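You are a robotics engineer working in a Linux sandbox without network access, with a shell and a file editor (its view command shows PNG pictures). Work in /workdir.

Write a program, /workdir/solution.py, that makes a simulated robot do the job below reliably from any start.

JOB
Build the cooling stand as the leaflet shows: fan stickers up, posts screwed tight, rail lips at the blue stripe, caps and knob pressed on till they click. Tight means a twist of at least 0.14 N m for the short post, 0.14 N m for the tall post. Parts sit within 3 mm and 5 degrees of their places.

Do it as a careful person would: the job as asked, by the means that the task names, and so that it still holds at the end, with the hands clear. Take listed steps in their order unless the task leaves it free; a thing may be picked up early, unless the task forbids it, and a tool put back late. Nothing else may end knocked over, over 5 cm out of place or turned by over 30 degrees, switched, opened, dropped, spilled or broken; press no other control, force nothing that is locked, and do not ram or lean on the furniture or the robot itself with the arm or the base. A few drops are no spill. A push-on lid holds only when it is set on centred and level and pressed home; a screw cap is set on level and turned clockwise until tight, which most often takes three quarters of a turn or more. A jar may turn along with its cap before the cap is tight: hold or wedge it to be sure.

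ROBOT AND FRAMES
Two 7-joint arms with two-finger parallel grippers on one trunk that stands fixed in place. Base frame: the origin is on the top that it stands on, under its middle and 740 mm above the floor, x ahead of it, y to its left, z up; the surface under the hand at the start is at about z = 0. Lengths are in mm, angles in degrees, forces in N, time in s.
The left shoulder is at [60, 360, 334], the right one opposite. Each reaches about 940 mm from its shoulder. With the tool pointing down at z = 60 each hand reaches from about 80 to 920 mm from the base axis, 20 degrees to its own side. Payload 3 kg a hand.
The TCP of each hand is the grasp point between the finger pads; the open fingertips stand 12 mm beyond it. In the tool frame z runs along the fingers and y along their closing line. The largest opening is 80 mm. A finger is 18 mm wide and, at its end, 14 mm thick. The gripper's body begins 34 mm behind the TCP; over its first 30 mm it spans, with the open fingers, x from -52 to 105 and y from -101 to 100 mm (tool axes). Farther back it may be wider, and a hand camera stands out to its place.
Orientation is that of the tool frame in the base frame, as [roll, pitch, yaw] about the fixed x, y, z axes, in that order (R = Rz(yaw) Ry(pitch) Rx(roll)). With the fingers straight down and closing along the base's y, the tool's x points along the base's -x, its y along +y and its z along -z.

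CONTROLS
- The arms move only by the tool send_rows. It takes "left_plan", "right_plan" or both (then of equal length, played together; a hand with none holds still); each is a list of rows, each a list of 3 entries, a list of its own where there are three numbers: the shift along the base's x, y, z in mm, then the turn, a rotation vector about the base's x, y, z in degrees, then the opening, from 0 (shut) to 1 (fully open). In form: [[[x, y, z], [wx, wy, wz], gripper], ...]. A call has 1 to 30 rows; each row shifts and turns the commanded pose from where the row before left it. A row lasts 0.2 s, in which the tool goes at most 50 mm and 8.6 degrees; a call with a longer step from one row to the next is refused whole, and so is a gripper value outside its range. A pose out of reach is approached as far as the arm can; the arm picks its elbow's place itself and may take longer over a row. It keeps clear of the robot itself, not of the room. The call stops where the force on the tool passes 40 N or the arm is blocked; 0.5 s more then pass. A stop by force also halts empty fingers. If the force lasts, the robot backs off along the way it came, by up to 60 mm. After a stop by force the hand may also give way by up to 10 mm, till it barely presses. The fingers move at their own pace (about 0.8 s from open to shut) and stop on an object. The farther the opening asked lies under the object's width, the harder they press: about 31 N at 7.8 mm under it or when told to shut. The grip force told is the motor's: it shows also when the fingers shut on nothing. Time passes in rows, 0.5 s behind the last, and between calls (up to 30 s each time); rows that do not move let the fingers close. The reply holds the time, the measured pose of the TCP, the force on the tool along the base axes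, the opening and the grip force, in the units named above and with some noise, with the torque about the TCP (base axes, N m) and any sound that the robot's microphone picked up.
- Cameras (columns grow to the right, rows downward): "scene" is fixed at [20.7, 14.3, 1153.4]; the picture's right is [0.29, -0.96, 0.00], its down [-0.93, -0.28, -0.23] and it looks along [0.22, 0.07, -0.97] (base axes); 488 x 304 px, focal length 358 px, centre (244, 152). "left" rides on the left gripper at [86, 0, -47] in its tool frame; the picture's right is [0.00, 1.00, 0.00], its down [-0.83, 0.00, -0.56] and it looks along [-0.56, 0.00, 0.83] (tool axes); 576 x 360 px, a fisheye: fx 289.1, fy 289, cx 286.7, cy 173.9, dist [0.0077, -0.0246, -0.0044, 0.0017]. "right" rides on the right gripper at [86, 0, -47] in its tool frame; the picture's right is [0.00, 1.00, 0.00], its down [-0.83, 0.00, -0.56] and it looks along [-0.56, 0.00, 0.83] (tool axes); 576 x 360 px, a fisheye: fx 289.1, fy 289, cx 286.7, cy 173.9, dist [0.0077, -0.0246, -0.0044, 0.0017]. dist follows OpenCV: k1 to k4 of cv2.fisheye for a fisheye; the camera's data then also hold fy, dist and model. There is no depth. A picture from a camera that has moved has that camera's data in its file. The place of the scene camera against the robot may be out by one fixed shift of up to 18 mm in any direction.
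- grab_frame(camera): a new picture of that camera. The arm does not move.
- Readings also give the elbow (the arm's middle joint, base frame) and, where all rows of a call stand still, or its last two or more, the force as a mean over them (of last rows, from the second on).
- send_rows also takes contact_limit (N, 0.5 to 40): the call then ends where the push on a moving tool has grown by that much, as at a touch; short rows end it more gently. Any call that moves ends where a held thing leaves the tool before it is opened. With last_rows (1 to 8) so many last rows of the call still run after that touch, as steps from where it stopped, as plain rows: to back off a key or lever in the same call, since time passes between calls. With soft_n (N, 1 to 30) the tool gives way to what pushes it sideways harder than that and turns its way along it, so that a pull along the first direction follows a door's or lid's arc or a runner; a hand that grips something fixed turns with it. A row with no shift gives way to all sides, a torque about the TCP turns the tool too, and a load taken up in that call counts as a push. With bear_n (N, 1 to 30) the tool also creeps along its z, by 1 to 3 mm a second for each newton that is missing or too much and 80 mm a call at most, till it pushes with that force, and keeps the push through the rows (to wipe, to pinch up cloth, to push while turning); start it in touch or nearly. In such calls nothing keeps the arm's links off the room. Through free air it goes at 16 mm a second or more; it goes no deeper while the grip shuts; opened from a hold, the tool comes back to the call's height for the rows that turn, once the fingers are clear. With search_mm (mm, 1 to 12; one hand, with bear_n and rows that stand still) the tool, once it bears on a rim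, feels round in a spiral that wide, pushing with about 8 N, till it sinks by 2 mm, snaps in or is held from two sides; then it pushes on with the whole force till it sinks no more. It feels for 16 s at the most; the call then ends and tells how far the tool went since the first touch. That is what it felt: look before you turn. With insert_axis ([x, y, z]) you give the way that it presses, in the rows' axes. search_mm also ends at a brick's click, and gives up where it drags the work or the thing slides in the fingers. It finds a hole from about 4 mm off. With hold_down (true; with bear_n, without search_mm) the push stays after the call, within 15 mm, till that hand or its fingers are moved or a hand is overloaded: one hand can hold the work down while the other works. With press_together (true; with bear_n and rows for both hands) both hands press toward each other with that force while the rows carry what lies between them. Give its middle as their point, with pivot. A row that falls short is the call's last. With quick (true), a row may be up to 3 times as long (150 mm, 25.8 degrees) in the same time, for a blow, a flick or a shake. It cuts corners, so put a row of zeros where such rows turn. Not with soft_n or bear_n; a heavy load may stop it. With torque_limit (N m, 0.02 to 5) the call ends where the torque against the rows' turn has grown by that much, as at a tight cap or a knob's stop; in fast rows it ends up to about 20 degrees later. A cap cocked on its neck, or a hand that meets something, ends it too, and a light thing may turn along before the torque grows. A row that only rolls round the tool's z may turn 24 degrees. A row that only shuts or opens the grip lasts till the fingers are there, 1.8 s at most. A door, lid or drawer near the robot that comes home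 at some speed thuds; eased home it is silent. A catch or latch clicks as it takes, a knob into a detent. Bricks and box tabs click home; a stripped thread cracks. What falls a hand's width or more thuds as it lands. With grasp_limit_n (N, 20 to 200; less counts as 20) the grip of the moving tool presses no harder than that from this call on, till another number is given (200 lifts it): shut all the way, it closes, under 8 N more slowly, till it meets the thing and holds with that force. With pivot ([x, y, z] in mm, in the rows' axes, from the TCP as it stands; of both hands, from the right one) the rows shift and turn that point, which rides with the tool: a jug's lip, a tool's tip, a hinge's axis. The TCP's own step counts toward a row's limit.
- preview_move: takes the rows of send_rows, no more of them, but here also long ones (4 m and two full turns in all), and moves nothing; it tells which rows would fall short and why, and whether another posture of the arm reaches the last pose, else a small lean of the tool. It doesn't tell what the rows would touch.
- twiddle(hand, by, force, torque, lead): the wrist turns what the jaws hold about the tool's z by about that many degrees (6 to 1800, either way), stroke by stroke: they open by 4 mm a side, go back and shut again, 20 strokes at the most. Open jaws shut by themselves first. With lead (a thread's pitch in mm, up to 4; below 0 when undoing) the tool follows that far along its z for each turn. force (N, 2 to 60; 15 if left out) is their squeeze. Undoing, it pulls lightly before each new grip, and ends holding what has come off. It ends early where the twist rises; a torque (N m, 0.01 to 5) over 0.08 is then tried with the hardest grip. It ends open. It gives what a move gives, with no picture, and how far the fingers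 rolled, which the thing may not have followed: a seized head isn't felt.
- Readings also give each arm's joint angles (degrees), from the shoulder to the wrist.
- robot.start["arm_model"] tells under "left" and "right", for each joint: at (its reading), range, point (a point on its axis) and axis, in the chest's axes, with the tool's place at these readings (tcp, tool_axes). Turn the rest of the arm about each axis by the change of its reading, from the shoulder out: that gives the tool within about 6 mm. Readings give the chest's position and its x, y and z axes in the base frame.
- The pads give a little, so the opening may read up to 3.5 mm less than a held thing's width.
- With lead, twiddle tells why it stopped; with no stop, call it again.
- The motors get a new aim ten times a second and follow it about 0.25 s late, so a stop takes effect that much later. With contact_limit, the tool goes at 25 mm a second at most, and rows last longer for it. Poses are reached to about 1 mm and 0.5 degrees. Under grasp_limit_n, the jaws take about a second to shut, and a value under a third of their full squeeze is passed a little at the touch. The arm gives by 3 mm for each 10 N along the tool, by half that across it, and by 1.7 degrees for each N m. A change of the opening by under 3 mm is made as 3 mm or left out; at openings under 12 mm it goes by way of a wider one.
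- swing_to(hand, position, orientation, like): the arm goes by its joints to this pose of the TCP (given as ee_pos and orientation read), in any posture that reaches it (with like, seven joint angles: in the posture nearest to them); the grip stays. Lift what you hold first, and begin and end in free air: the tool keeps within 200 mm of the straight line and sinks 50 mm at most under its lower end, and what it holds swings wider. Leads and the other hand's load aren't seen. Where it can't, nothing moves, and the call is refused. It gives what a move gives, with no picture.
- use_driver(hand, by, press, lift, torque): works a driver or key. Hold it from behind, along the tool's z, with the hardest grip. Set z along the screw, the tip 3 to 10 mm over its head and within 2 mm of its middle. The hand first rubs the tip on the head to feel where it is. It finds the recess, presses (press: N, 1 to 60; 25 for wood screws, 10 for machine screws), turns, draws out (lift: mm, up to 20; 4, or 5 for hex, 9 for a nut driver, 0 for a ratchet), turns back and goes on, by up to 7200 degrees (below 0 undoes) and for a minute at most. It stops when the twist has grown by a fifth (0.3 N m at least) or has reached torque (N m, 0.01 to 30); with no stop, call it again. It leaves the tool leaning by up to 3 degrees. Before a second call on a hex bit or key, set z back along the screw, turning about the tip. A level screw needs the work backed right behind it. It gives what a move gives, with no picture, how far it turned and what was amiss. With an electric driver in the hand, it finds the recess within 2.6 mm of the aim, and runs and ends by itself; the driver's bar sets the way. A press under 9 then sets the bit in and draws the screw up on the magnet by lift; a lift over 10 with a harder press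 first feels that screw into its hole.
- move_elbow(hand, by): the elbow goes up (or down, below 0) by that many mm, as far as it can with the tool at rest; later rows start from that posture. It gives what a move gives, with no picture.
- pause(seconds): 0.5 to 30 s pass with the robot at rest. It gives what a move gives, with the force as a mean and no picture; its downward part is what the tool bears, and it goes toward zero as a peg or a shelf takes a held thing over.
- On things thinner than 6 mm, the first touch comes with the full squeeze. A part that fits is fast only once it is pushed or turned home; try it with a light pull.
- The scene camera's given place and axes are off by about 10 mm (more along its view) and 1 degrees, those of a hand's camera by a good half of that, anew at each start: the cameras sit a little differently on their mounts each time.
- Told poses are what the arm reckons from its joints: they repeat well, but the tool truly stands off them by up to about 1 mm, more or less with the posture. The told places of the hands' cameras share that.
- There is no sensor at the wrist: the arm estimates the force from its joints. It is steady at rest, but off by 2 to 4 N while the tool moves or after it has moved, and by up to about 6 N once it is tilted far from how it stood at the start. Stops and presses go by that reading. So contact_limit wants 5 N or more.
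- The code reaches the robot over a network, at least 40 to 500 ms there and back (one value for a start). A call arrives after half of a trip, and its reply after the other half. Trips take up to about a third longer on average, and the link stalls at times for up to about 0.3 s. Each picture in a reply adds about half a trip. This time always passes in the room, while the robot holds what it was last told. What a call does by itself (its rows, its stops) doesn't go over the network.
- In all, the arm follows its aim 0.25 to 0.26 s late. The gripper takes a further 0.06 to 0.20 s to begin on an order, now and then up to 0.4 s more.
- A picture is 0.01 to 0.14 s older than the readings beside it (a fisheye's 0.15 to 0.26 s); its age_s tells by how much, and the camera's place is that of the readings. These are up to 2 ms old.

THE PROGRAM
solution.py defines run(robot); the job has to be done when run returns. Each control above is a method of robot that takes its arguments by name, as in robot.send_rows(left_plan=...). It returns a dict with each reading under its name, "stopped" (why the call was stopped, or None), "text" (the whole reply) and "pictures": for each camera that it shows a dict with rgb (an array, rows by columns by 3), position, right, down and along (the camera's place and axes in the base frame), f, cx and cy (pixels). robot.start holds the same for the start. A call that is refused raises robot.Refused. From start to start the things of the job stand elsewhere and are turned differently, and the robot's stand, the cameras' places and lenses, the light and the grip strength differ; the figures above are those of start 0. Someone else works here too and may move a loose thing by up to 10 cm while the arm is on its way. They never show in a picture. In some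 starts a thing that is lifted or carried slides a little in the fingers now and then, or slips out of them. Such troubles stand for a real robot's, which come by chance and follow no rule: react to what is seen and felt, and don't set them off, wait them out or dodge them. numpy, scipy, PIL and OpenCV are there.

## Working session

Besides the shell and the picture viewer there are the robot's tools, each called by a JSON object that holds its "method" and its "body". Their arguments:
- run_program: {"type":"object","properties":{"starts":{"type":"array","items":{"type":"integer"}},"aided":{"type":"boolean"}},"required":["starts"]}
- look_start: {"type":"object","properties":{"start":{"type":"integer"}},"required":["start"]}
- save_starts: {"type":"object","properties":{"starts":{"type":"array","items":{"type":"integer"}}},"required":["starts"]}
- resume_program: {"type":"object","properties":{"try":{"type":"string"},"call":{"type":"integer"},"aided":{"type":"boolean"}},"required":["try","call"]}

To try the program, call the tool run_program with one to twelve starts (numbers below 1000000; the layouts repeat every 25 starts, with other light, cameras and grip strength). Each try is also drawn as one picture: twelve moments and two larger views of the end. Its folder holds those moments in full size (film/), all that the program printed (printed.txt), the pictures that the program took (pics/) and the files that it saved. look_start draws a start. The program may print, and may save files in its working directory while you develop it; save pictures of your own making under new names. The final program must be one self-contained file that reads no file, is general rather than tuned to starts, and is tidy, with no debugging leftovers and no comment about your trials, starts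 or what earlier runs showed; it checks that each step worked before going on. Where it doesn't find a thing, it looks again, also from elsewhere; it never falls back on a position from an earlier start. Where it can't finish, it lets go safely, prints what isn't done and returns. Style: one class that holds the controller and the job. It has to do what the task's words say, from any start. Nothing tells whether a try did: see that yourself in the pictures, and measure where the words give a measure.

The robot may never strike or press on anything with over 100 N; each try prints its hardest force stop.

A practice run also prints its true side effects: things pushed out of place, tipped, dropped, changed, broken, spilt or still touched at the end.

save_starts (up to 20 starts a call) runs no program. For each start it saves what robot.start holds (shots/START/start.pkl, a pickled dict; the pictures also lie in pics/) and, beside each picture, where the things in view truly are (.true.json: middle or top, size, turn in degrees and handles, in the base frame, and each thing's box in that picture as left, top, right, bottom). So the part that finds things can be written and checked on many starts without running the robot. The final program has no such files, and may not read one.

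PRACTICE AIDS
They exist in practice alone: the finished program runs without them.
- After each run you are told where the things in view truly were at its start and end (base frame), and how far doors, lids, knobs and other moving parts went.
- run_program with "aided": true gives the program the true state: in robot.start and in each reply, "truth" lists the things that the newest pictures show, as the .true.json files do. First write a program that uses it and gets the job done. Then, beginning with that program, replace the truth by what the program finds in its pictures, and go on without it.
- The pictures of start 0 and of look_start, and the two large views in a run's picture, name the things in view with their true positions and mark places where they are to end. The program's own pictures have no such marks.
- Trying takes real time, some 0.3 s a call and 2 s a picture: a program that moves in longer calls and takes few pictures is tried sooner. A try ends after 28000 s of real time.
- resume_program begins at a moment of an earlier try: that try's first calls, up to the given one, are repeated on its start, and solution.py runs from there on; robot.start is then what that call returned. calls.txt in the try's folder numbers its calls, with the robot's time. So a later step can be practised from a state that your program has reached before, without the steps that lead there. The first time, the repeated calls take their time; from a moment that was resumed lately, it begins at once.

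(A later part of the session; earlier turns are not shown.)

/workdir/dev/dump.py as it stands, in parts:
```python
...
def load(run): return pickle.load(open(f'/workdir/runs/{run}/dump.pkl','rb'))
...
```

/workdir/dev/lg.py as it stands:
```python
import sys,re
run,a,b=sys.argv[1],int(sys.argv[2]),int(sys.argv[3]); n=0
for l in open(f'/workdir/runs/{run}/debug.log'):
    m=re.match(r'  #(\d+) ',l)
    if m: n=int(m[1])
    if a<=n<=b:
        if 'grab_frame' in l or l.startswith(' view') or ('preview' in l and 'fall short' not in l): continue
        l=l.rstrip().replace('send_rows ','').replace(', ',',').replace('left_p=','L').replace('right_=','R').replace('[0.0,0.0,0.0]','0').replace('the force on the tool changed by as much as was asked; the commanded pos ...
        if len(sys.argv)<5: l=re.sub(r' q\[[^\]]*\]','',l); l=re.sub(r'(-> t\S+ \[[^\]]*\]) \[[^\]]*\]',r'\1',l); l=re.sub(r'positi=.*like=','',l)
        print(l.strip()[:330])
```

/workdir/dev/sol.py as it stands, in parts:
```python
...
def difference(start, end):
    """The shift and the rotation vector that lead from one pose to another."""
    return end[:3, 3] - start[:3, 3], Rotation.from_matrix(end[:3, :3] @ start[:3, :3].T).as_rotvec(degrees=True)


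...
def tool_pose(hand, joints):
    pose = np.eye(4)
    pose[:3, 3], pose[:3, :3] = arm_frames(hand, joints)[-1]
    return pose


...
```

```bash
cd /workdir && python3 dev/lg.py 020_start2 394 404 q | cut -c1-420; grep -n "force on the tool passed\|40 N\|blocked" runs/020_start*/debug.log | cut -c1-400; python3 dev/lg.py 020_start2 205 216 q | cut -c1-300
```

```text
fit find_seat plate v55 x[ 0.  -0.3  0.2 -0.   0.   0. ] d[0.1 0.3 0.1] share 0.89 n442 fill 1.00
fit check_seat cap v55 x[ 0.1 -0.1 -0.3 -0.  -0.   0. ] d[0.3 0.8 0.7] share 0.96 n48 fill 1.00
MOVE #394 cap at [ 182. -216.    7.] l cost 13 tilts (0,0) seat [95. 20. 47.]
#395 L(1,0,0,0.27) -> t592.3 [224.6,315.9,788] [180,45,165] F[1.8,-0.6,0.5] T0.07 w21.7 g0.1 q[14,-65,0,110,0,90,0]
#396 swing_to hand=right positi=[465,-12,544] orient=[-158,-7,-49] like=[36,-17,6,113,-5,62,-90] -> t595.2 [464.8,-12.4,543.8] [-158,-6.5,-48.5] F[0.2,1.5,-0.5] T-0.24 w22.0 g0.1 q[35,-18,6,114,-5,62,-90]
#397 swing_to hand=right positi=[224,-316,788] orient=[-180,45,-165] like=[15,-65,0,110,0,90,0] REFUSED it found no way there; nothing moved
#398 swing_to hand=right positi=[391,-182,708] orient=[-152,20,-102] like=[25,-41,3,112,-2,76,-45] -> t597.3 [390.6,-181.9,708.1] [-152.1,20.1,-102.4] F[1.4,1.8,-0.2] T-0.28 w22.0 g0.1 q[25,-41,3,112,-2,76,-45]
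#399 swing_to hand=right positi=[224,-316,788] orient=[-180,45,-165] like=[15,-65,0,110,0,90,0] -> t599.9 [347.2,-157.8,705.1] [-153,16.3,-102.8] F[1.7,0.7,-0.3] T0.09 w22.0 g0.1 q[30,-43,6,111,-6,82,-39] the right forearm leant on something,up to 105 N | hardest press of base,trunk or arm so far: 72 N | stops so far: 1 | stoppe
TROUBLE #399 v55 the right arm was stopped on its way
MOVE #399 cap at [ 182. -216.    7.] l cost 13 tilts (0,0) seat [95. 20. 47.]
#400 L(1,0,0,0.27) -> t601.4 [225.1,315.4,787.7] [180,45,165] F[1.4,0,0.5] T08 w21.7 g0.1 q[15,-65,0,110,0,90,0] hardest press of base,trunk or arm so far: 72 N | stops so far: 1
#401 swing_to hand=left positi=[399,94,594] orient=[172,21,126] like=[37,-34,2,120,-1,72,-14] -> t603.1 [399.1,93.1,594.2] [172,20.7,125.8] F[1.6,-1,0.4] T09 w21.7 g0.0 q[37,-33,1,119,-2,72,-14] hardest press of base,trunk or arm so far: 72 N | stops so far: 1
#402 swing_to hand=left positi=[306,-91,282] orient=[178,-1,88] like=[59,-2,3,129,-3,53,-29] -> t604.8 [305.7,-91.2,281.2] [177.7,-1.6,87.8] F[0.8,-0.1,0.1] T0.0 w21.7 g0.1 q[57,-2,6,129,-3,53,-28] hardest press of base,trunk or arm so far: 72 N | stops so far: 1
#403 swing_to hand=left positi=[182,-216,74] orient=[-180,0,60] like=[72,30,6,118,-6,32,-38] -> t606.5 [181,-215.9,74.3] [-179.9,0,60.2] F[0.6,-1,1.4] T09 w21.7 g0.1 q[72,30,6,118,-5,32,-38] hardest press of base,trunk or arm so far: 72 N | stops so far: 1
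runs/020_start10/debug.log:1999:  #1529 send_rows right_=(16, [-0.1, 0.2, -57.0], [0.1, -0.0, 0.1], 0.43) contac=10 -> t2405.5 [400.0, -293.8, 23.1] [-180.0, 32.0, -89.8] F[-2.2, 0.9, 0.2] T-0.32 w34.5 g0.1 q[-2, 18, 7, 153, 79, 30, -163] stops so far: 1, the hardest at 40 N | stopped in row 16 (right hand): the force on the tool passed its limit at 40 N (the readings are from after the stop); the
runs/020_start10/debug.log:2000:  #1530 send_rows right_=(2, [0.2, 1.2, -2.5], [0.0, 0.0, -0.4], 0.43) contac=10 -> t2406.5 [400.6, -292.4, 22.0] [-180.0, 31.5, -89.9] F[-1.5, 0.1, 2.8] T-0.25 w34.5 g0.0 q[-1, 18, 7, 153, 80, 30, -163] stops so far: 1, the hardest at 40 N
runs/020_start10/debug.log:2001:  #1531 send_rows right_=(4, [-0.4, -0.2, -4.4], [0.5, -0.0, -0.3], 0.43) contac=10 -> t2408.0 [401.6, -292.8, 19.9] [-179.8, 30.3, -90.3] F[-1.8, -0.5, 0.9] T-0.35 w34.5 g0.0 q[-1, 18, 7, 153, 81, 28, -163] stops so far: 1, the hardest at 40 N | stopped in row 4 (right hand): the force on the tool changed by as much as was asked; the commanded pose now lies on the 
runs/020_start10/debug.log:2002:  #1532 send_rows right_=(3, [-1.4, 0.2, -2.3], [1.7, 0.2, 0.2], 0.43) contac=10 -> t2409.2 [401.4, -293.2, 20.9] [179.9, 30.9, -90.5] F[-1.1, 0.6, 7.9] T-0.25 w34.5 g0.0 q[-1, 18, 7, 153, 80, 29, -162] stops so far: 1, the hardest at 40 N
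runs/020_start10/debug.log:2004:  #1533 send_rows right_=(5, [0.1, -0.0, 56.7], [0.0, 0.0, 0.0], 0.43) -> t2410.8 [400.0, -292.6, 74.9] [179.7, 32.2, -90.6] F[-2.2, 2.0, 0.2] T-0.61 w34.5 g0.0 q[-1, 6, 6, 158, 70, 34, -151] stops so far: 1, the hardest at 40 N
runs/020_start10/debug.log:2005:  #1534 send_rows right_=(1, [0.0, 0.0, 0.0], [0.0, 0.0, 0.0], 1.0) -> t2412.4 [400.1, -292.6, 74.8] [179.7, 32.3, -90.6] F[-2.2, 2.0, 0.2] T-0.61 w80.0 g0.0 q[-1, 6, 6, 158, 70, 34, -151] stops so far: 1, the hardest at 40 N
runs/020_start10/debug.log:2006:  #1535 swing_to hand=right positi=[379, -271, 123] orient=[172, 18, -153] like=[10, -9, 15, 168, 81, 11, -82] -> t2414.9 [379.1, -270.7, 123.6] [171.9, 18.3, -152.8] F[-0.8, -0.3, -0.7] T-0.26 w80.0 g0.0 q[9, -9, 16, 168, 81, 11, -82] stops so far: 1, the hardest at 40 N
runs/020_start10/debug.log:2007:  #1536 swing_to hand=right positi=[358, -249, 142] orient=[180, 5, 150] like=[-40, -52, 81, 167, 71, 50, 6] -> t2417.8 [357.8, -249.2, 141.8] [179.8, 5.2, 150.1] F[0.5, -0.6, 0.8] T-0.1 w80.0 g0.1 q[-39, -48, 80, 167, 69, 46, 8] stops so far: 1, the hardest at 40 N
runs/020_start10/debug.log:2008:  #1537 send_rows right_=(1, [0.0, 0.0, 0.0], [0.0, 0.0, 0.0], 1.0) -> t2418.6 [357.7, -249.1, 141.8] [179.8, 5.2, 150.2] F[0.7, -0.4, 0.8] T-0.11 w80.0 g0.2 q[-39, -48, 80, 167, 69, 46, 7] stops so far: 1, the hardest at 40 N
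runs/020_start10/debug.log:2011:  #1539 swing_to hand=right positi=[424, -302, 181] orient=[180, 0, -50] like=[9, -15, 0, 161, 0, 34, -121] -> t2422.6 [424.5, -302.1, 180.4] [179.7, 0.0, -50.0] F[-0.4, 0.4, 1.4] T-0.1 w80.0 g0.1 q[9, -15, 0, 161, 0, 34, -121] stops so far: 1, the hardest at 40 N
runs/020_start10/debug.log:2012:  #1540 swing_to hand=right positi=[424, -302, 146] orient=[180, 0, -50] like=[9, -9, 0, 162, 0, 27, -121] -> t2423.5 [424.2, -301.9, 145.6] [179.7, 0.0, -50.2] F[-0.7, 0.1, -0.1] T-0.21 w80.0 g0.1 q[9, -8, 0, 162, 0, 27, -121] stops so far: 1, the hardest at 40 N
runs/020_start10/debug.log:2013:  #1541 send_rows right_=(1, [0.0, 0.0, 0.0], [0.0, 0.0, 0.0], 1.0) -> t2424.3 [424.0, -302.0, 145.7] [179.7, 0.0, -50.2] F[-0.6, 0.2, 0.1] T-0.21 w80.0 g0.1 q[9, -9, 0, 162, 0, 27, -121] stops so far: 1, the hardest at 40 N
runs/020_start10/debug.log:2016:  #1543 swing_to hand=right positi=[432, -292, 146] orient=[-180, 0, -30] like=[10, -7, 0, 160, 0, 27, -140] -> t2425.7 [432.9, -292.1, 145.5] [179.7, 0.1, -30.1] F[-0.1, -0.4, -0.5] T-0.19 w80.0 g0.1 q[12, -7, -1, 160, -1, 27, -139] stops so far: 1, the hardest at 40 N
runs/020_start10/debug.log:2017:  #1544 send_rows right_=(1, [0.0, 0.0, 0.0], [0.0, 0.0, 0.0], 1.0) -> t2426.5 [432.6, -292.2, 145.1] [179.7, 0.1, -30.3] F[-0.2, -0.3, -0.3] T-0.14 w80.0 g0.0 q[12, -7, -1, 160, -1, 27, -139] stops so far: 1, the hardest at 40 N
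runs/020_start10/debug.log:2020:  #1546 swing_to hand=right positi=[433, -292, 181] orient=[180, 0, -30] like=[9, -13, 1, 159, 0, 34, -139] -> t2427.9 [433.0, -292.3, 180.8] [179.7, 0.0, -30.3] F[-1.3, -1.1, 0.5] T-0.26 w80.0 g0.1 q[12, -13, -2, 159, -1, 34, -139] stops so far: 1, the hardest at 40 N
runs/020_start10/debug.log:2021:  #1547 swing_to hand=right positi=[452, -271, 274] orient=[180, 0, -85] like=[14, -21, -1, 150, 0, 51, -82] -> t2430.0 [452.0, -271.4, 274.0] [179.9, -0.3, -85.4] F[0.2, -2.4, 2.4] T-0.33 w80.0 g0.1 q[12, -21, 0, 150, 0, 51, -82] stops so far: 1, the hardest at 40 N
runs/020_start10/debug.log:2022:  #1548 swing_to hand=right positi=[388, -239, 146] orient=[-180, 0, 110] like=[20, -12, 0, 165, 0, 26, 90] -> t2434.8 [387.1, -238.8, 145.2] [180.0, 0.2, 110.2] F[0.4, -0.3, 2.7] T0.0 w80.0 g0.1 q[18, -12, 2, 165, 1, 26, 90] stops so far: 1, the hardest at 40 N
runs/020_start10/debug.log:2023:  #1549 send_rows right_=(1, [0.0, 0.0, 0.0], [0.0, 0.0, 0.0], 1.0) -> t2435.6 [387.2, -238.7, 145.3] [180.0, 0.2, 110.2] F[0.4, -0.3, 2.7] T0.01 w80.0 g0.0 q[18, -12, 2, 165, 1, 26, 90] stops so far: 1, the hardest at 40 N
runs/020_start10/debug.log:2028:  #1551 send_rows right_=(1, [0.0, 0.0, 0.0], [0.0, 0.0, 0.0], 0.43) -> t2440.9 [387.2, -238.7, 145.2] [180.0, 0.2, 110.2] F[0.4, -0.3, 2.7] T-0.01 w34.5 g0.1 q[18, -12, 2, 165, 1, 26, 90] stops so far: 1, the hardest at 40 N
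runs/020_start10/debug.log:2029:  #1552 swing_to hand=right positi=[400, -291, 116] orient=[-180, -55, 90] like=[-34, 6, 24, 156, 68, 58, 22] -> t2443.3 [400.1, -291.2, 115.4] [179.9, -55.2, 89.5] F[-2.6, -0.3, 0.5] T-0.5 w34.5 g0.1 q[-30, 6, 20, 156, 68, 58, 22] stops so far: 1, the hardest at 40 N
runs/020_start10/debug.log:2030:  #1553 swing_to hand=right positi=[400, -291, 81] orient=[-180, -55, 90] like=[-39, 15, 29, 154, 68, 52, 18] -> t2444.4 [400.2, -291.3, 80.4] [-179.9, -55.2, 89.5] F[-1.8, -1.1, 0.2] T-0.38 w34.5 g0.0 q[-38, 15, 27, 154, 68, 52, 18] stops so far: 1, the hardest at 40 N
runs/020_start10/debug.log:2032:  #1555 send_rows right_=(1, [0.0, 0.0, 0.0], [0.0, 0.0, 0.0], 0.43) -> t2445.2 [400.1, -291.2, 80.6] [-179.9, -55.2, 89.4] F[-1.8, -1.1, 0.3] T-0.36 w34.5 g0.1 q[-37, 14, 27, 154, 68, 52, 18] stops so far: 1, the hardest at 40 N
runs/020_start10/debug.log:2036:  #1557 send_rows right_=(2, [-0.5, -1.2, 0.0], [-0.2, -0.1, 0.2], 0.43) -> t2446.4 [399.6, -292.2, 80.7] [-179.9, -54.9, 89.7] F[-1.1, 1.1, -1.5] T-0.22 w34.5 g0.2 q[-37, 14, 27, 154, 68, 52, 18] stops so far: 1, the hardest at 40 N
runs/020_start10/debug.log:2037:  #1558 send_rows right_=(16, [0.0, -0.2, -56.8], [0.1, -0.1, -0.1], 0.43) contac=10 -> t2450.2 [399.6, -292.5, 30.1] [-179.9, -54.5, 89.6] F[-2.3, 0.0, -1.1] T-0.31 w34.5 g0.1 q[-36, 26, 25, 150, 69, 46, 12] stops so far: 1, the hardest at 40 N | stopped in row 15 (right hand): the force on the tool changed by as much as was asked; the commanded pose now lies on th
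runs/020_start10/debug.log:2038:  #1559 send_rows right_=(3, [0.0, 0.1, -6.2], [0.5, -0.1, -0.0], 0.43) contac=10 -> t2451.3 [399.7, -292.7, 30.1] [180.0, -54.5, 89.7] F[-2.1, 0.5, -2.6] T-0.39 w34.5 g0.1 q[-36, 26, 25, 150, 70, 46, 12] stops so far: 1, the hardest at 40 N | stopped in row 2 (right hand): the force on the tool changed by as much as was asked; the commanded pose now lies on the row
runs/020_start10/debug.log:2040:  #1560 send_rows right_=(5, [0.0, 0.0, 50.3], [0.0, 0.0, 0.0], 0.43) -> t2452.9 [399.3, -292.5, 80.5] [-180.0, -55.1, 89.7] F[-1.0, 0.7, -1.8] T-0.59 w34.5 g0.0 q[-37, 14, 26, 154, 68, 53, 17] stops so far: 1, the hardest at 40 N
runs/020_start10/debug.log:2041:  #1561 send_rows right_=(1, [0.0, 0.0, 0.0], [0.0, 0.0, 0.0], 1.0) -> t2454.2 [399.3, -292.5, 80.3] [-180.0, -55.1, 89.7] F[-1.0, 0.7, -1.8] T-0.59 w80.0 g0.0 q[-37, 14, 26, 154, 68, 53, 17] stops so far: 1, the hardest at 40 N
runs/020_start10/debug.log:2042:  #1562 swing_to hand=right positi=[400, -293, 115] orient=[180, -55, 90] like=[-30, 6, 20, 156, 68, 58, 22] -> t2455.4 [399.9, -293.2, 115.2] [-180.0, -55.1, 89.7] F[0.2, 1.9, -0.5] T-0.2 w80.0 g0.1 q[-32, 6, 21, 156, 67, 58, 22] stops so far: 1, the hardest at 40 N
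runs/020_start10/debug.log:2043:  #1563 swing_to hand=right positi=[368, -260, 141] orient=[174, -9, 137] like=[-42, -29, 65, 165, 60, 44, 14] -> t2457.4 [368.0, -260.1, 141.6] [173.9, -9.2, 136.6] F[0.7, 0.4, 0.6] T-0.05 w80.0 g0.1 q[-42, -29, 66, 165, 60, 44, 14] stops so far: 1, the hardest at 40 N
runs/020_start10/debug.log:2044:  #1564 swing_to hand=right positi=[357, -249, 142] orient=[-180, 5, 150] like=[-37, -42, 77, 168, 64, 42, 10] -> t2458.5 [357.1, -249.0, 141.7] [-179.9, 5.2, 150.2] F[-0.5, -1.1, 1.9] T-0.17 w80.0 g0.0 q[-36, -40, 76, 168, 61, 39, 12] stops so far: 1, the hardest at 40 N
runs/020_start10/debug.log:2045:  #1565 send_rows right_=(1, [0.0, 0.0, 0.0], [0.0, 0.0, 0.0], 1.0) -> t2459.3 [357.3, -249.1, 141.8] [-179.9, 5.0, 150.0] F[-0.4, -0.9, 1.9] T-0.14 w80.0 g0.1 q[-36, -40, 75, 168, 61, 39, 12] stops so far: 1, the hardest at 40 N
runs/020_start10/debug.log:2048:  #1567 swing_to hand=right positi=[424, -302, 181] orient=[180, 0, -50] like=[9, -15, 0, 161, 0, 34, -121] -> t2463.4 [423.8, -301.7, 180.8] [179.9, 0.0, -50.0] F[-0.1, 1.8, 0.4] T-0.16 w80.0 g0.1 q[10, -15, 0, 161, 0, 34, -121] stops so far: 1, the hardest at 40 N
runs/020_start10/debug.log:2049:  #1568 swing_to hand=right positi=[424, -302, 146] orient=[180, 0, -50] like=[9, -9, 0, 162, 0, 27, -121] -> t2464.3 [423.9, -302.0, 145.0] [179.9, 0.1, -50.1] F[0.3, -0.6, 1.2] T-0.09 w80.0 g0.0 q[10, -8, -1, 162, 0, 27, -121] stops so far: 1, the hardest at 40 N
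runs/020_start10/debug.log:2050:  #1569 send_rows right_=(1, [0.0, 0.0, 0.0], [0.0, 0.0, 0.0], 1.0) -> t2465.1 [423.7, -302.0, 145.1] [179.9, 0.0, -50.1] F[0.3, -0.5, 1.3] T-0.09 w80.0 g0.2 q[10, -8, -1, 162, 0, 27, -121] stops so far: 1, the hardest at 40 N
runs/020_start10/debug.log:2053:  #1571 swing_to hand=right positi=[432, -292, 146] orient=[-180, 0, -30] like=[10, -7, 0, 160, 0, 27, -140] -> t2466.5 [431.7, -291.6, 145.1] [179.9, 0.1, -29.9] F[0.8, -1.9, 2.1] T-0.15 w80.0 g0.1 q[12, -7, -2, 160, -1, 27, -139] stops so far: 1, the hardest at 40 N
runs/020_start10/debug.log:2054:  #1572 send_rows right_=(1, [0.0, 0.0, 0.0], [0.0, 0.0, 0.0], 1.0) -> t2467.2 [431.7, -291.7, 145.2] [179.9, 0.0, -30.1] F[0.8, -1.8, 2.1] T-0.16 w80.0 g0.0 q[12, -7, -2, 160, -1, 27, -139] stops so far: 1, the hardest at 40 N
runs/020_start10/debug.log:2057:  #1574 swing_to hand=right positi=[432, -292, 180] orient=[180, 0, -30] like=[10, -13, 0, 159, 0, 34, -140] -> t2468.7 [431.2, -291.5, 179.5] [179.9, 0.0, -30.1] F[-0.3, 2.1, -0.2] T-0.27 w80.0 g0.0 q[12, -13, -2, 160, -1, 34, -139] stops so far: 1, the hardest at 40 N
runs/020_start10/debug.log:2058:  #1575 swing_to hand=right positi=[452, -271, 273] orient=[180, 0, -85] like=[14, -21, -1, 150, 0, 51, -82] -> t2470.8 [451.5, -270.4, 273.2] [-179.9, 0.1, -85.3] F[0.6, 1.0, 1.1] T-0.29 w80.0 g0.0 q[14, -21, -1, 150, 0, 51, -82] stops so far: 1, the hardest at 40 N
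runs/020_start10/debug.log:2059:  #1576 swing_to hand=right positi=[387, -238, 146] orient=[-180, 0, 110] like=[20, -12, 0, 165, 0, 26, 90] -> t2475.6 [387.0, -238.7, 145.1] [-179.9, 0.1, 110.2] F[1.8, 0.6, 2.9] T-0.18 w80.0 g0.0 q[17, -12, 4, 165, 2, 26, 89] stops so far: 1, the hardest at 40 N
runs/020_start10/debug.log:2060:  #1577 send_rows right_=(1, [0.0, 0.0, 0.0], [0.0, 0.0, 0.0], 1.0) -> t2476.4 [387.0, -238.7, 145.2] [-179.9, 0.1, 110.3] F[1.8, 0.5, 2.8] T-0.18 w80.0 g0.1 q[17, -12, 4, 165, 2, 26, 89] stops so far: 1, the hardest at 40 N
runs/020_start10/debug.log:2065:  #1579 send_rows right_=(1, [0.0, 0.0, 0.0], [0.0, 0.0, 0.0], 1.0) -> t2481.9 [387.0, -238.7, 145.2] [-179.9, 0.1, 110.3] F[1.8, 0.6, 2.9] T-0.18 w80.0 g0.1 q[17, -12, 4, 165, 2, 26, 89] stops so far: 1, the hardest at 40 N
runs/020_start10/debug.log:2066:  #1580 swing_to hand=right positi=[358, -249, 142] orient=[180, 5, 150] like=[58, -22, -47, 170, -44, 28, 82] -> t2483.9 [357.6, -249.4, 141.6] [180.0, 5.1, 150.1] F[0.3, -0.3, -0.2] T-0.26 w80.0 g0.1 q[55, -21, -43, 171, -41, 27, 81] stops so far: 1, the hardest at 40 N
runs/020_start10/debug.log:2067:  #1581 send_rows right_=(1, [0.0, 0.0, 0.0], [0.0, 0.0, 0.0], 1.0) -> t2484.7 [357.6, -249.4, 141.6] [-180.0, 5.1, 150.0] F[0.5, -0.3, -0.1] T-0.27 w80.0 g0.1 q[55, -21, -43, 171, -41, 27, 81] stops so far: 1, the hardest at 40 N
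runs/020_start10/debug.log:2070:  #1583 swing_to hand=right positi=[424, -302, 216] orient=[180, 0, -50] like=[9, -20, 0, 160, 0, 41, -121] -> t2490.5 [423.7, -301.8, 215.4] [-179.8, 0.2, -50.0] F[0.2, 0.8, 1.2] T-0.18 w80.0 g0.0 q[10, -20, -1, 160, 0, 41, -121] stops so far: 1, the hardest at 40 N
< truncated lines 59-100 >
...-14, 165, -6, 27, -75] -> t2582.3 [406.3, -290.4, 159.7] [-178.6, 1.1, -89.9] F[0.3, -1.8, 0.1] T-0.17 w79.8 g0.1 q[24, -15, -15, 165, -6, 28, -75] stops so far: 1, the hardest at 40 N
runs/020_start10/debug.log:2143:  #1638 swing_to hand=right positi=[423, -303, 146] orient=[-180, 0, -50] like=[9, -9, 0, 162, 0, 27, -121] -> t2584.2 [423.1, -303.4, 145.3] [-179.9, 0.0, -50.1] F[-0.1, -0.6, 1.9] T0.08 w79.8 g0.0 q[10, -9, -1, 162, 0, 26, -121] stops so far: 1, the hardest at 40 N
runs/020_start10/debug.log:2144:  #1639 send_rows right_=(1, [0.0, 0.0, 0.0], [0.0, 0.0, 0.0], 1.0) -> t2584.9 [423.2, -303.5, 145.3] [-179.9, 0.0, -50.0] F[-0.2, -0.4, 1.8] T0.1 w79.8 g0.1 q[10, -9, -1, 162, 0, 26, -121] stops so far: 1, the hardest at 40 N
runs/020_start10/debug.log:2147:  #1641 swing_to hand=right positi=[431, -294, 146] orient=[-180, 0, -30] like=[10, -7, 0, 160, 0, 27, -140] -> t2586.3 [431.0, -293.3, 145.4] [-179.9, 0.0, -29.8] F[-0.4, 0.2, 1.5] T-0.16 w79.8 g0.0 q[13, -7, -3, 160, 0, 27, -140] stops so far: 1, the hardest at 40 N
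runs/020_start10/debug.log:2148:  #1642 send_rows right_=(1, [0.0, 0.0, 0.0], [0.0, 0.0, 0.0], 1.0) -> t2587.1 [430.9, -293.5, 145.5] [-179.9, 0.0, -30.0] F[-0.4, 0.1, 1.5] T-0.14 w79.8 g0.0 q[13, -7, -3, 160, 0, 27, -140] stops so far: 1, the hardest at 40 N
runs/020_start10/debug.log:2151:  #1644 swing_to hand=right positi=[431, -294, 180] orient=[-180, 0, -30] like=[11, -13, -1, 160, 0, 34, -140] -> t2588.6 [430.4, -293.4, 179.9] [-179.9, 0.0, -30.0] F[0.1, -0.1, -1.7] T-0.24 w79.8 g0.1 q[12, -14, -2, 160, -1, 34, -139] stops so far: 1, the hardest at 40 N
runs/020_start10/debug.log:2152:  #1645 swing_to hand=right positi=[451, -272, 273] orient=[180, 0, -85] like=[14, -21, -1, 150, 0, 51, -82] -> t2590.7 [451.5, -272.0, 272.9] [-179.9, 0.3, -85.2] F[0.8, -1.4, 0.7] T-0.24 w79.8 g0.0 q[14, -21, -1, 150, 0, 51, -82] stops so far: 1, the hardest at 40 N
runs/020_start10/debug.log:2153:  #1646 swing_to hand=right positi=[386, -240, 146] orient=[180, 0, 110] like=[20, -12, 0, 166, 0, 26, 90] -> t2595.6 [386.2, -240.4, 145.5] [179.9, 0.1, 110.3] F[-0.4, 0.7, -0.5] T-0.15 w79.8 g0.1 q[17, -12, 3, 166, 1, 26, 89] stops so far: 1, the hardest at 40 N
runs/020_start10/debug.log:2154:  #1647 send_rows right_=(1, [0.0, 0.0, 0.0], [0.0, 0.0, 0.0], 1.0) -> t2596.3 [386.2, -240.4, 145.5] [179.9, 0.1, 110.3] F[-0.3, 0.6, -0.5] T-0.14 w79.8 g0.1 q[17, -12, 3, 166, 1, 26, 89] stops so far: 1, the hardest at 40 N
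runs/020_start10/debug.log:2159:  #1649 send_rows right_=(1, [0.0, 0.0, 0.0], [0.0, 0.0, 0.0], 1.0) -> t2602.4 [386.2, -240.4, 145.5] [179.9, 0.1, 110.3] F[-0.4, 0.6, -0.5] T-0.19 w79.8 g0.0 q[17, -12, 3, 166, 1, 26, 89] stops so far: 1, the hardest at 40 N
runs/020_start10/debug.log:2160:  #1650 swing_to hand=right positi=[357, -250, 142] orient=[-180, 5, 150] like=[58, -22, -47, 170, -44, 28, 82] -> t2604.5 [356.4, -249.4, 141.6] [179.9, 5.2, 150.2] F[-1.1, -0.5, 2.3] T0.01 w79.8 g0.1 q[55, -21, -44, 171, -42, 27, 81] stops so far: 1, the hardest at 40 N
runs/020_start10/debug.log:2161:  #1651 send_rows right_=(1, [0.0, 0.0, 0.0], [0.0, 0.0, 0.0], 1.0) -> t2605.3 [356.6, -249.4, 141.7] [179.9, 5.1, 150.1] F[-1.1, -0.6, 2.3] T-0.02 w79.8 g0.1 q[55, -21, -44, 171, -42, 27, 81] stops so far: 1, the hardest at 40 N
runs/020_start10/debug.log:2164:  #1653 swing_to hand=right positi=[407, -289, 160] orient=[-178, 1, -90] like=[24, -15, -14, 165, -6, 27, -75] -> t2609.9 [406.7, -289.4, 159.0] [-178.5, 1.0, -90.1] F[0.2, -0.5, 1.6] T-0.27 w79.8 g0.1 q[25, -14, -15, 165, -7, 27, -74] stops so far: 1, the hardest at 40 N
runs/020_start10/debug.log:2165:  #1654 swing_to hand=right positi=[423, -303, 146] orient=[-180, 0, -50] like=[9, -9, 0, 162, 0, 27, -121] -> t2611.8 [423.6, -302.6, 145.1] [-179.8, -0.1, -50.0] F[-1.0, 0.0, 0.9] T-0.06 w79.8 g0.1 q[10, -9, -1, 162, 0, 26, -121] stops so far: 1, the hardest at 40 N
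runs/020_start10/debug.log:2166:  #1655 send_rows right_=(1, [0.0, 0.0, 0.0], [0.0, 0.0, 0.0], 1.0) -> t2612.6 [423.5, -302.6, 145.1] [-179.8, -0.1, -50.2] F[-1.0, 0.0, 0.9] T-0.05 w79.8 g0.0 q[10, -9, -1, 162, 0, 26, -121] stops so far: 1, the hardest at 40 N
runs/020_start10/debug.log:2169:  #1657 swing_to hand=right positi=[431, -293, 146] orient=[-180, 0, -30] like=[10, -7, 0, 160, 0, 27, -140] -> t2614.0 [431.5, -292.8, 145.5] [-179.8, -0.1, -30.0] F[-0.1, -0.5, -0.7] T-0.23 w79.8 g0.0 q[13, -7, -3, 160, -1, 27, -139] stops so far: 1, the hardest at 40 N
runs/020_start10/debug.log:2170:  #1658 send_rows right_=(1, [0.0, 0.0, 0.0], [0.0, 0.0, 0.0], 1.0) -> t2614.8 [431.5, -292.8, 145.7] [-179.8, -0.1, -30.0] F[0.0, -0.6, -0.2] T-0.29 w79.8 g0.1 q[13, -7, -3, 160, -1, 27, -139] stops so far: 1, the hardest at 40 N
runs/020_start10/debug.log:2173:  #1660 swing_to hand=right positi=[432, -293, 181] orient=[-180, 0, -30] like=[11, -14, 0, 160, 0, 34, -140] -> t2616.2 [431.4, -292.9, 180.9] [-179.8, -0.1, -30.0] F[-0.3, -0.5, -0.4] T-0.35 w79.8 g0.1 q[13, -14, -3, 160, -1, 34, -139] stops so far: 1, the hardest at 40 N
runs/020_start10/debug.log:2174:  #1661 swing_to hand=right positi=[452, -272, 274] orient=[-180, 0, -85] like=[14, -21, -1, 150, 0, 51, -82] -> t2618.4 [451.3, -271.7, 273.8] [-179.8, 0.1, -85.3] F[1.0, -0.4, -0.5] T-0.27 w79.8 g0.2 q[14, -21, -1, 150, 0, 51, -82] stops so far: 1, the hardest at 40 N
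runs/020_start10/debug.log:2175:  #1662 swing_to hand=right positi=[386, -239, 146] orient=[180, 0, 110] like=[20, -12, 0, 166, 0, 26, 90] -> t2623.2 [386.5, -239.4, 145.5] [179.9, 0.1, 110.2] F[-0.5, 1.1, 0.3] T-0.1 w79.8 g0.1 q[17, -12, 4, 166, 2, 26, 89] stops so far: 1, the hardest at 40 N
runs/020_start10/debug.log:2176:  #1663 send_rows right_=(1, [0.0, 0.0, 0.0], [0.0, 0.0, 0.0], 1.0) -> t2623.9 [386.5, -239.4, 145.5] [179.9, 0.1, 110.2] F[-0.6, 1.1, 0.1] T-0.08 w79.8 g0.0 q[17, -12, 4, 166, 2, 26, 89] stops so far: 1, the hardest at 40 N
runs/020_start10/debug.log:2181:  #1665 send_rows right_=(1, [0.0, 0.0, 0.0], [0.0, 0.0, 0.0], 0.43) -> t2629.9 [386.5, -239.4, 145.5] [179.9, 0.1, 110.2] F[-0.6, 1.1, 0.2] T-0.11 w34.3 g0.0 q[17, -12, 4, 166, 2, 26, 89] stops so far: 1, the hardest at 40 N
runs/020_start10/debug.log:2182:  #1666 swing_to hand=right positi=[399, -293, 78] orient=[-180, 32, -91] like=[-14, 6, 18, 159, 69, 32, -150] -> t2636.3 [398.5, -293.3, 77.8] [-179.9, 32.0, -90.8] F[-0.8, 1.0, 0.0] T-0.28 w34.3 g0.1 q[-11, 6, 16, 159, 70, 33, -150] stops so far: 1, the hardest at 40 N
runs/020_start10/debug.log:2184:  #1668 send_rows right_=(1, [0.0, 0.0, 0.0], [0.0, 0.0, 0.0], 0.43) -> t2637.1 [398.5, -293.3, 77.8] [-179.9, 32.0, -90.9] F[-0.8, 0.9, 0.0] T-0.29 w34.3 g0.0 q[-11, 6, 16, 159, 70, 33, -150] stops so far: 1, the hardest at 40 N
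runs/020_start10/debug.log:2188:  #1670 send_rows right_=(2, [0.3, -1.8, 0.0], [0.0, 0.1, 0.2], 0.43) -> t2638.3 [398.8, -294.8, 77.5] [180.0, 32.0, -90.9] F[-1.1, 0.9, -0.3] T-0.27 w34.3 g0.1 q[-11, 6, 15, 159, 69, 33, -150] stops so far: 1, the hardest at 40 N
runs/020_start10/debug.log:2189:  #1671 send_rows right_=(16, [0.0, -0.3, -56.9], [-0.0, -0.0, 0.1], 0.43) contac=10 -> t2642.1 [399.4, -295.3, 21.5] [-179.9, 31.2, -90.4] F[-3.0, 0.1, 3.3] T-0.19 w34.3 g0.0 q[-14, 19, 18, 154, 78, 26, -162] stops so far: 1, the hardest at 40 N
runs/020_start10/debug.log:2190:  #1672 send_rows right_=(4, [-0.6, 0.2, -3.9], [0.8, 0.1, -0.3], 0.43) contac=10 -> t2643.4 [399.8, -295.4, 20.8] [179.9, 30.7, -90.7] F[-2.3, -0.7, 0.5] T-0.3 w34.3 g0.0 q[-13, 19, 18, 154, 78, 25, -161] stops so far: 1, the hardest at 40 N | stopped in row 4 (right hand): the force on the tool changed by as much as was asked; the commanded pose now lies on the ro
runs/020_start10/debug.log:2192:  #1673 send_rows right_=(5, [0.1, -0.0, 57.0], [0.0, 0.0, 0.0], 0.43) -> t2644.9 [399.6, -295.8, 77.2] [179.9, 30.9, -90.7] F[-1.7, -1.1, 0.8] T-0.46 w34.3 g0.1 q[-13, 6, 18, 159, 68, 32, -149] stops so far: 1, the hardest at 40 N
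runs/020_start10/debug.log:2193:  #1674 send_rows right_=(1, [0.0, 0.0, 0.0], [0.0, 0.0, 0.0], 1.0) -> t2646.3 [399.7, -295.8, 77.2] [179.9, 30.9, -90.7] F[-1.7, -1.2, 0.8] T-0.44 w80.0 g0.0 q[-13, 6, 18, 159, 68, 32, -149] stops so far: 1, the hardest at 40 N
runs/020_start10/debug.log:2194:  #1675 swing_to hand=right positi=[367, -263, 176] orient=[174, 10, 179] like=[-34, -51, 68, 170, 74, 48, -30] -> t2650.0 [367.8, -262.7, 175.6] [174.4, 10.3, 178.4] F[-0.1, -2.0, 1.5] T-0.17 w80.0 g0.1 q[-37, -54, 71, 170, 76, 52, -31] stops so far: 1, the hardest at 40 N
runs/020_start10/debug.log:2195:  #1676 swing_to hand=right positi=[357, -252, 142] orient=[180, 5, 150] like=[-40, -52, 81, 167, 71, 50, 6] -> t2651.7 [356.6, -251.8, 141.8] [179.9, 5.1, 149.9] F[0.7, -1.0, 2.0] T-0.13 w80.0 g0.1 q[-40, -52, 81, 167, 71, 50, 6] stops so far: 1, the hardest at 40 N
runs/020_start10/debug.log:2196:  #1677 send_rows right_=(1, [0.0, 0.0, 0.0], [0.0, 0.0, 0.0], 1.0) -> t2652.4 [356.7, -251.8, 141.7] [179.9, 5.0, 149.9] F[0.6, -0.8, 2.0] T-0.08 w80.0 g0.0 q[-40, -52, 81, 167, 71, 50, 6] stops so far: 1, the hardest at 40 N
runs/020_start10/debug.log:2199:  #1679 swing_to hand=right positi=[423, -305, 181] orient=[180, 0, -50] like=[9, -15, 0, 161, 0, 34, -121] -> t2656.4 [423.1, -304.7, 180.0] [179.8, -0.2, -49.8] F[-1.7, -2.1, 1.9] T-0.17 w80.0 g0.0 q[9, -15, 0, 161, -1, 34, -121] stops so far: 1, the hardest at 40 N
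runs/020_start10/debug.log:2200:  #1680 swing_to hand=right positi=[423, -305, 146] orient=[-180, 0, -50] like=[9, -9, 0, 162, 0, 27, -121] -> t2657.4 [423.6, -304.7, 144.9] [179.9, -0.1, -49.9] F[0.2, -0.2, 1.6] T-0.17 w80.0 g0.0 q[9, -9, 0, 162, -1, 27, -121] stops so far: 1, the hardest at 40 N
runs/020_start10/debug.log:2201:  #1681 send_rows right_=(1, [0.0, 0.0, 0.0], [0.0, 0.0, 0.0], 1.0) -> t2658.2 [423.5, -304.8, 145.1] [179.9, -0.2, -49.9] F[0.2, -0.2, 1.8] T-0.18 w80.0 g0.0 q[9, -9, 0, 162, -1, 27, -121] stops so far: 1, the hardest at 40 N
runs/020_start10/debug.log:2204:  #1683 swing_to hand=right positi=[431, -295, 146] orient=[-180, 0, -30] like=[10, -7, 0, 160, 0, 27, -140] -> t2659.6 [431.4, -294.6, 145.1] [179.8, -0.2, -30.0] F[-1.5, 0.0, 0.3] T-0.08 w80.0 g0.0 q[12, -7, -2, 160, -1, 27, -139] stops so far: 1, the hardest at 40 N
runs/020_start10/debug.log:2205:  #1684 send_rows right_=(1, [0.0, 0.0, 0.0], [0.0, 0.0, 0.0], 1.0) -> t2660.3 [431.4, -294.7, 145.2] [179.9, -0.2, -30.2] F[-1.4, 0.0, 0.4] T-0.09 w80.0 g0.2 q[12, -7, -2, 160, -1, 27, -139] stops so far: 1, the hardest at 40 N
runs/020_start10/debug.log:2208:  #1686 swing_to hand=right positi=[459, -319, 316] orient=[179, -4, 5] like=[51, -36, -42, 148, -29, 60, -156] -> t2662.5 [458.3, -319.5, 316.2] [179.3, -3.6, 4.6] F[-1.2, -0.1, 1.0] T-0.3 w80.0 g0.2 q[50, -36, -42, 148, -28, 60, -156] stops so far: 1, the hardest at 40 N
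runs/020_start10/debug.log:2209:  #1687 swing_to hand=right positi=[423, -248, 146] orient=[180, 0, 50] like=[93, -37, -85, 155, -57, 45, -173] -> t2664.5 [423.1, -247.5, 145.3] [179.9, 0.1, 50.0] F[-0.5, 0.4, 1.7] T-0.14 w80.0 g0.1 q[93, -36, -85, 155, -57, 45, -173] stops so far: 1, the hardest at 40 N
runs/020_start10/debug.log:2210:  #1688 send_rows right_=(1, [0.0, 0.0, 0.0], [0.0, 0.0, 0.0], 1.0) -> t2665.2 [423.0, -247.4, 145.2] [-179.9, -0.2, 50.0] F[-0.2, 0.4, 1.4] T-0.07 w80.0 g0.0 q[93, -36, -85, 155, -57, 45, -173] stops so far: 1, the hardest at 40 N
runs/020_start10/debug.log:2214:  #1690 swing_to hand=left positi=[320, 430, 669] orient=[-180, 25, -165] like=[-15, -55, 0, 120, 0, 90, 0] -> t2671.6 [320.1, 429.8, 669.1] [180.0, 25.0, -165.1] F[1.4, -1.2, -3.7] T0.13 w34.3 g0.1 q[-14, -55, 0, 120, 0, 90, 0] stops so far: 1, the hardest at 40 N
runs/020_start10/debug.log:2215:  #1691 swing_to hand=right positi=[423, -247, 180] orient=[-180, 0, 50] like=[85, -38, -74, 155, -51, 49, -177] -> t2672.8 [422.5, -247.6, 180.3] [-179.9, -0.2, 49.9] F[0.9, 0.0, 0.3] T-0.31 w80.0 g0.1 q[86, -39, -75, 155, -52, 50, -176] stops so far: 1, the hardest at 40 N
runs/020_start10/debug.log:2216:  #1692 swing_to hand=right positi=[329, -360, 669] orient=[-180, 25, -180] like=[0, -55, 0, 120, 0, 90, 0] -> t2677.7 [329.2, -360.2, 669.5] [-179.9, 24.9, -179.8] F[-0.1, -1.4, -0.2] T0.0 w80.0 g0.0 q[0, -55, 0, 120, 0, 90, 0] stops so far: 1, the hardest at 40 N
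runs/020_start12/debug.log:1940:  #1521 send_rows left_p=(11, [0.2, 0.6, -12.3], [0.3, 0.0, -0.3], 0.0) contac=10 -> t2475.2 [206.9, 221.5, 85.0] [179.9, -0.3, 1.1] F[-1.7, 0.7, -2.2] T0.07 w23.2 g44.9 q[-68, -13, 96, 166, -132, -18, -17] stops so far: 1 | stopped in row 8 (left hand): the arm was blocked (arm near the robot's body); the commanded pose is now the measured one
runs/020_start2/debug.log:527:  #399 swing_to hand=right positi=[224, -316, 788] orient=[-180, 45, -165] like=[15, -65, 0, 110, 0, 90, 0] -> t599.9 [347.2, -157.8, 705.1] [-153.0, 16.3, -102.8] F[1.7, 0.7, -0.3] T0.09 w22.0 g0.1 q[30, -43, 6, 111, -6, 82, -39] the right forearm leant on something, up to 105 N | hardest press of base, trunk or arm so far: 72 N | stops so far: 1 | stopped (right han
#205 swing_to hand=left positi=[351,619,86] orient=[-180,0,-90] like=[-42,6,0,158,0,16,48] -> t329.8 [351.7,619.3,86.5] [-179.9,-0.1,-90] F[1.1,-0.5,2] T0.0 w59.8 g0.0 q[-41,6,-1,158,1,16,48]
#207 L(1,0,0,0.75) -> t330.7 [351.7,618.9,86.6] [-179.9,0,-89.9] F[0.8,-0.4,2] T01 w59.8 g0.1 q[-41,6,-1,158,1,16,48]
fit pick_up guard v32 x[ 0.6  0.6  0.   0.   0.  -0.3] d[0.1 0.1 0. ] share 0.95 n193 fill 0.76
#209 L(2,[0.3,0.8,0],[0,0.1,-0.5],0.75) -> t331.9 [351.7,618.9,86.6] [-179.9,0,-90.4] F[1.2,-1,2] T07 w59.8 g0.0 q[-41,6,-1,158,1,16,48]
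#210 L(16,[0.3,0.8,-57.3],[0,0.1,0],0.75) contac=10 -> t335.6 [351.9,621.4,29.3] [-179.9,0,-90.4] F[1.7,0.5,1.1] T06 w59.8 g0.0 q[-41,18,0,155,2,7,46]
#211 L(4,[0.1,-1.7,-3],[0,0.1,0],0.75) contac=10 -> t337.0 [352,619.8,26.5] [179.4,0.1,-90.4] F[1.3,-0.7,1.8] T08 w59.8 g0.0 q[-39,19,-2,155,1,7,47]
#212 L(1,0,0,0.0) -> t338.7 [352,619.8,26.5] [179.4,0.1,-90.4] F[1.2,-0.8,1.5] T06 w49.0 g31.4 q[-39,19,-2,155,1,7,47]
#213 L(5,[0,0,60],0,0.0) -> t340.3 [351.4,619.9,85.9] [179.4,0.1,-90.4] F[-0.1,0.6,0.2] T-0.1 w49.0 g31.7 q[-38,6,-4,157,0,17,48]
#214 swing_to hand=left positi=[338,508,104] orient=[180,0,-90] like=[-42,-7,16,171,6,17,58] -> t341.6 [338.5,507.6,103.8] [179.8,0.1,-90.2] F[0.7,1.5,2] T09 w49.0 g31.8 q[-42,-7,16,171,6,16,58]
#215 swing_to hand=left positi=[300,174,98] orient=[180,0,-90] like=[-31,-29,87,167,66,32,84] -> t343.5 [385.8,360.3,129.6] [179.8,0.6,-89.9] F[1.2,1.1,0.7] T-0.11 w7.8 g0.1 q[-39,-16,47,168,26,25,72] stopped (left hand): the held thing left the tool
TROUBLE #215 v32 the guard slipped out of the left hand
#216 L(1,0,0,0.24) -> t344.7 [385.1,361.4,129.2] [179.8,0.6,-89.9] F[1.3,0.4,1.6] T09 w18.9 g0.1 q[-39,-16,47,169,26,25,72]
```

```bash
cd /workdir && cat > dev/t37.py <<'E'
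from dump import *
rows=pickle.load(open('/workdir/dev/swings.pkl','rb'))
out=[]
for s,n,h,a,g,o,ref,got in rows:
    A,G=tool_pose(h,a),tool_pose(h,g)
    if G[2,3]>600 and g[5]==90:
        out.append((int(g[1]),round(norm((G-A)[:3,3])),'REF' if ref else 'odd' if np.abs(got-g).max()>9 else 'ok',h[0],a.astype(int).tolist(),int(g[0]),round(G[2,3]-A[2,3]),round(norm(difference(A,G)[1]))))
out.sort()
for k in (-65,-55):
    L=[o for o in out if o[0]==k]
    for i,o in enumerate(L):
        if (k==-65 and (o[2]!='REF' or i%5==0) and i%2==0) or (k==-55 and o[1]>230 and (o[2]=='ok' or i%12==0)): print(*o)
E
python3 dev/t37.py
```

```text
-65 3 ok l [-71, -63, -3, 102, 62, 132, -55] 30 -2 0
-65 44 ok l [0, -65, 0, 110, 0, 90, 0] 15 0 15
-65 46 ok l [-75, -64, -2, 103, 56, 125, -51] 0 -1 15
-65 50 ok l [-61, -63, -3, 106, 36, 118, -31] 0 32 15
-65 55 ok l [-63, -62, -4, 105, 42, 126, -33] 0 36 18
-65 55 ok r [-59, -62, -4, 104, 43, 128, -35] 15 33 18
-65 202 ok r [23, -52, -1, 124, 0, 74, -46] 15 120 53
-65 205 ok r [26, -52, 0, 124, 0, 74, -42] 15 120 52
-65 211 odd l [13, -49, -1, 121, 0, 74, -20] 0 110 32
-65 216 odd r [22, -45, 3, 116, -1, 76, 1] 15 95 14
-65 222 ok l [-14, -55, 0, 120, 0, 90, 0] 30 119 48
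-65 223 odd r [22, -44, 1, 116, 1, 74, 16] 15 95 16
-65 226 odd l [19, -47, 4, 121, -1, 73, -32] 15 119 41
-65 228 odd l [36, -48, 1, 123, 0, 71, -9] 30 125 19
-65 231 odd l [24, -49, 3, 124, 0, 71, -5] 15 128 19
-65 234 odd l [10, -48, 3, 123, -1, 72, -9] 0 128 24
-65 261 ok l [-14, -55, 0, 120, 0, 90, 0] 45 119 62
-65 326 odd l [2, -46, 18, 122, 38, 62, -41] 0 106 53
-65 395 ok r [36, -54, -40, 135, -31, 70, -91] 0 299 101
-65 397 ok r [46, -58, -41, 135, -33, 73, -88] 15 296 93
-65 403 REF r [41, -38, 0, 137, 0, 58, -81] 15 289 105
-65 442 REF l [17, -32, 8, 136, -1, 54, -19] 0 316 48
-65 479 ok l [-15, -44, 42, 139, 30, 59, -2] 0 358 29
-55 237 ok r [-1, -32, 22, 126, -14, 79, -35] 0 165 65
-55 254 ok l [50, -58, -40, 140, -34, 78, -93] -15 223 133
-55 274 ok r [-1, -35, 1, 140, 1, 75, 0] 0 256 25
-55 307 ok l [-10, -39, 19, 130, 36, 63, 6] -15 116 30
-55 313 ok l [-33, -35, 36, 142, -72, 32, 39] -15 183 68
-55 352 ok l [12, -34, 9, 140, 4, 61, 46] -15 239 20
-55 361 ok l [-17, -62, 37, 145, 35, 80, 34] -15 237 24
-55 371 ok l [11, -34, 14, 140, 6, 61, 48] -15 244 20
-55 383 REF r [32, -22, 0, 133, -1, 56, -11] 0 254 45
-55 400 ok l [-2, -57, 34, 146, 32, 76, 49] -15 245 28
-55 401 REF r [16, -12, 17, 121, -16, 63, -91] 0 246 133
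-55 446 ok l [30, -39, 7, 153, 22, 95, 30] -15 335 60
-55 446 ok l [30, -39, 7, 153, 22, 95, 30] -15 335 60
-55 459 REF r [-5, -9, 46, 133, -27, 68, -70] 0 376 133
-55 510 ok r [86, -39, -75, 155, -52, 50, -176] 0 487 131
-55 513 ok l [8, 7, 35, 103, -33, 82, -20] -15 272 93
```

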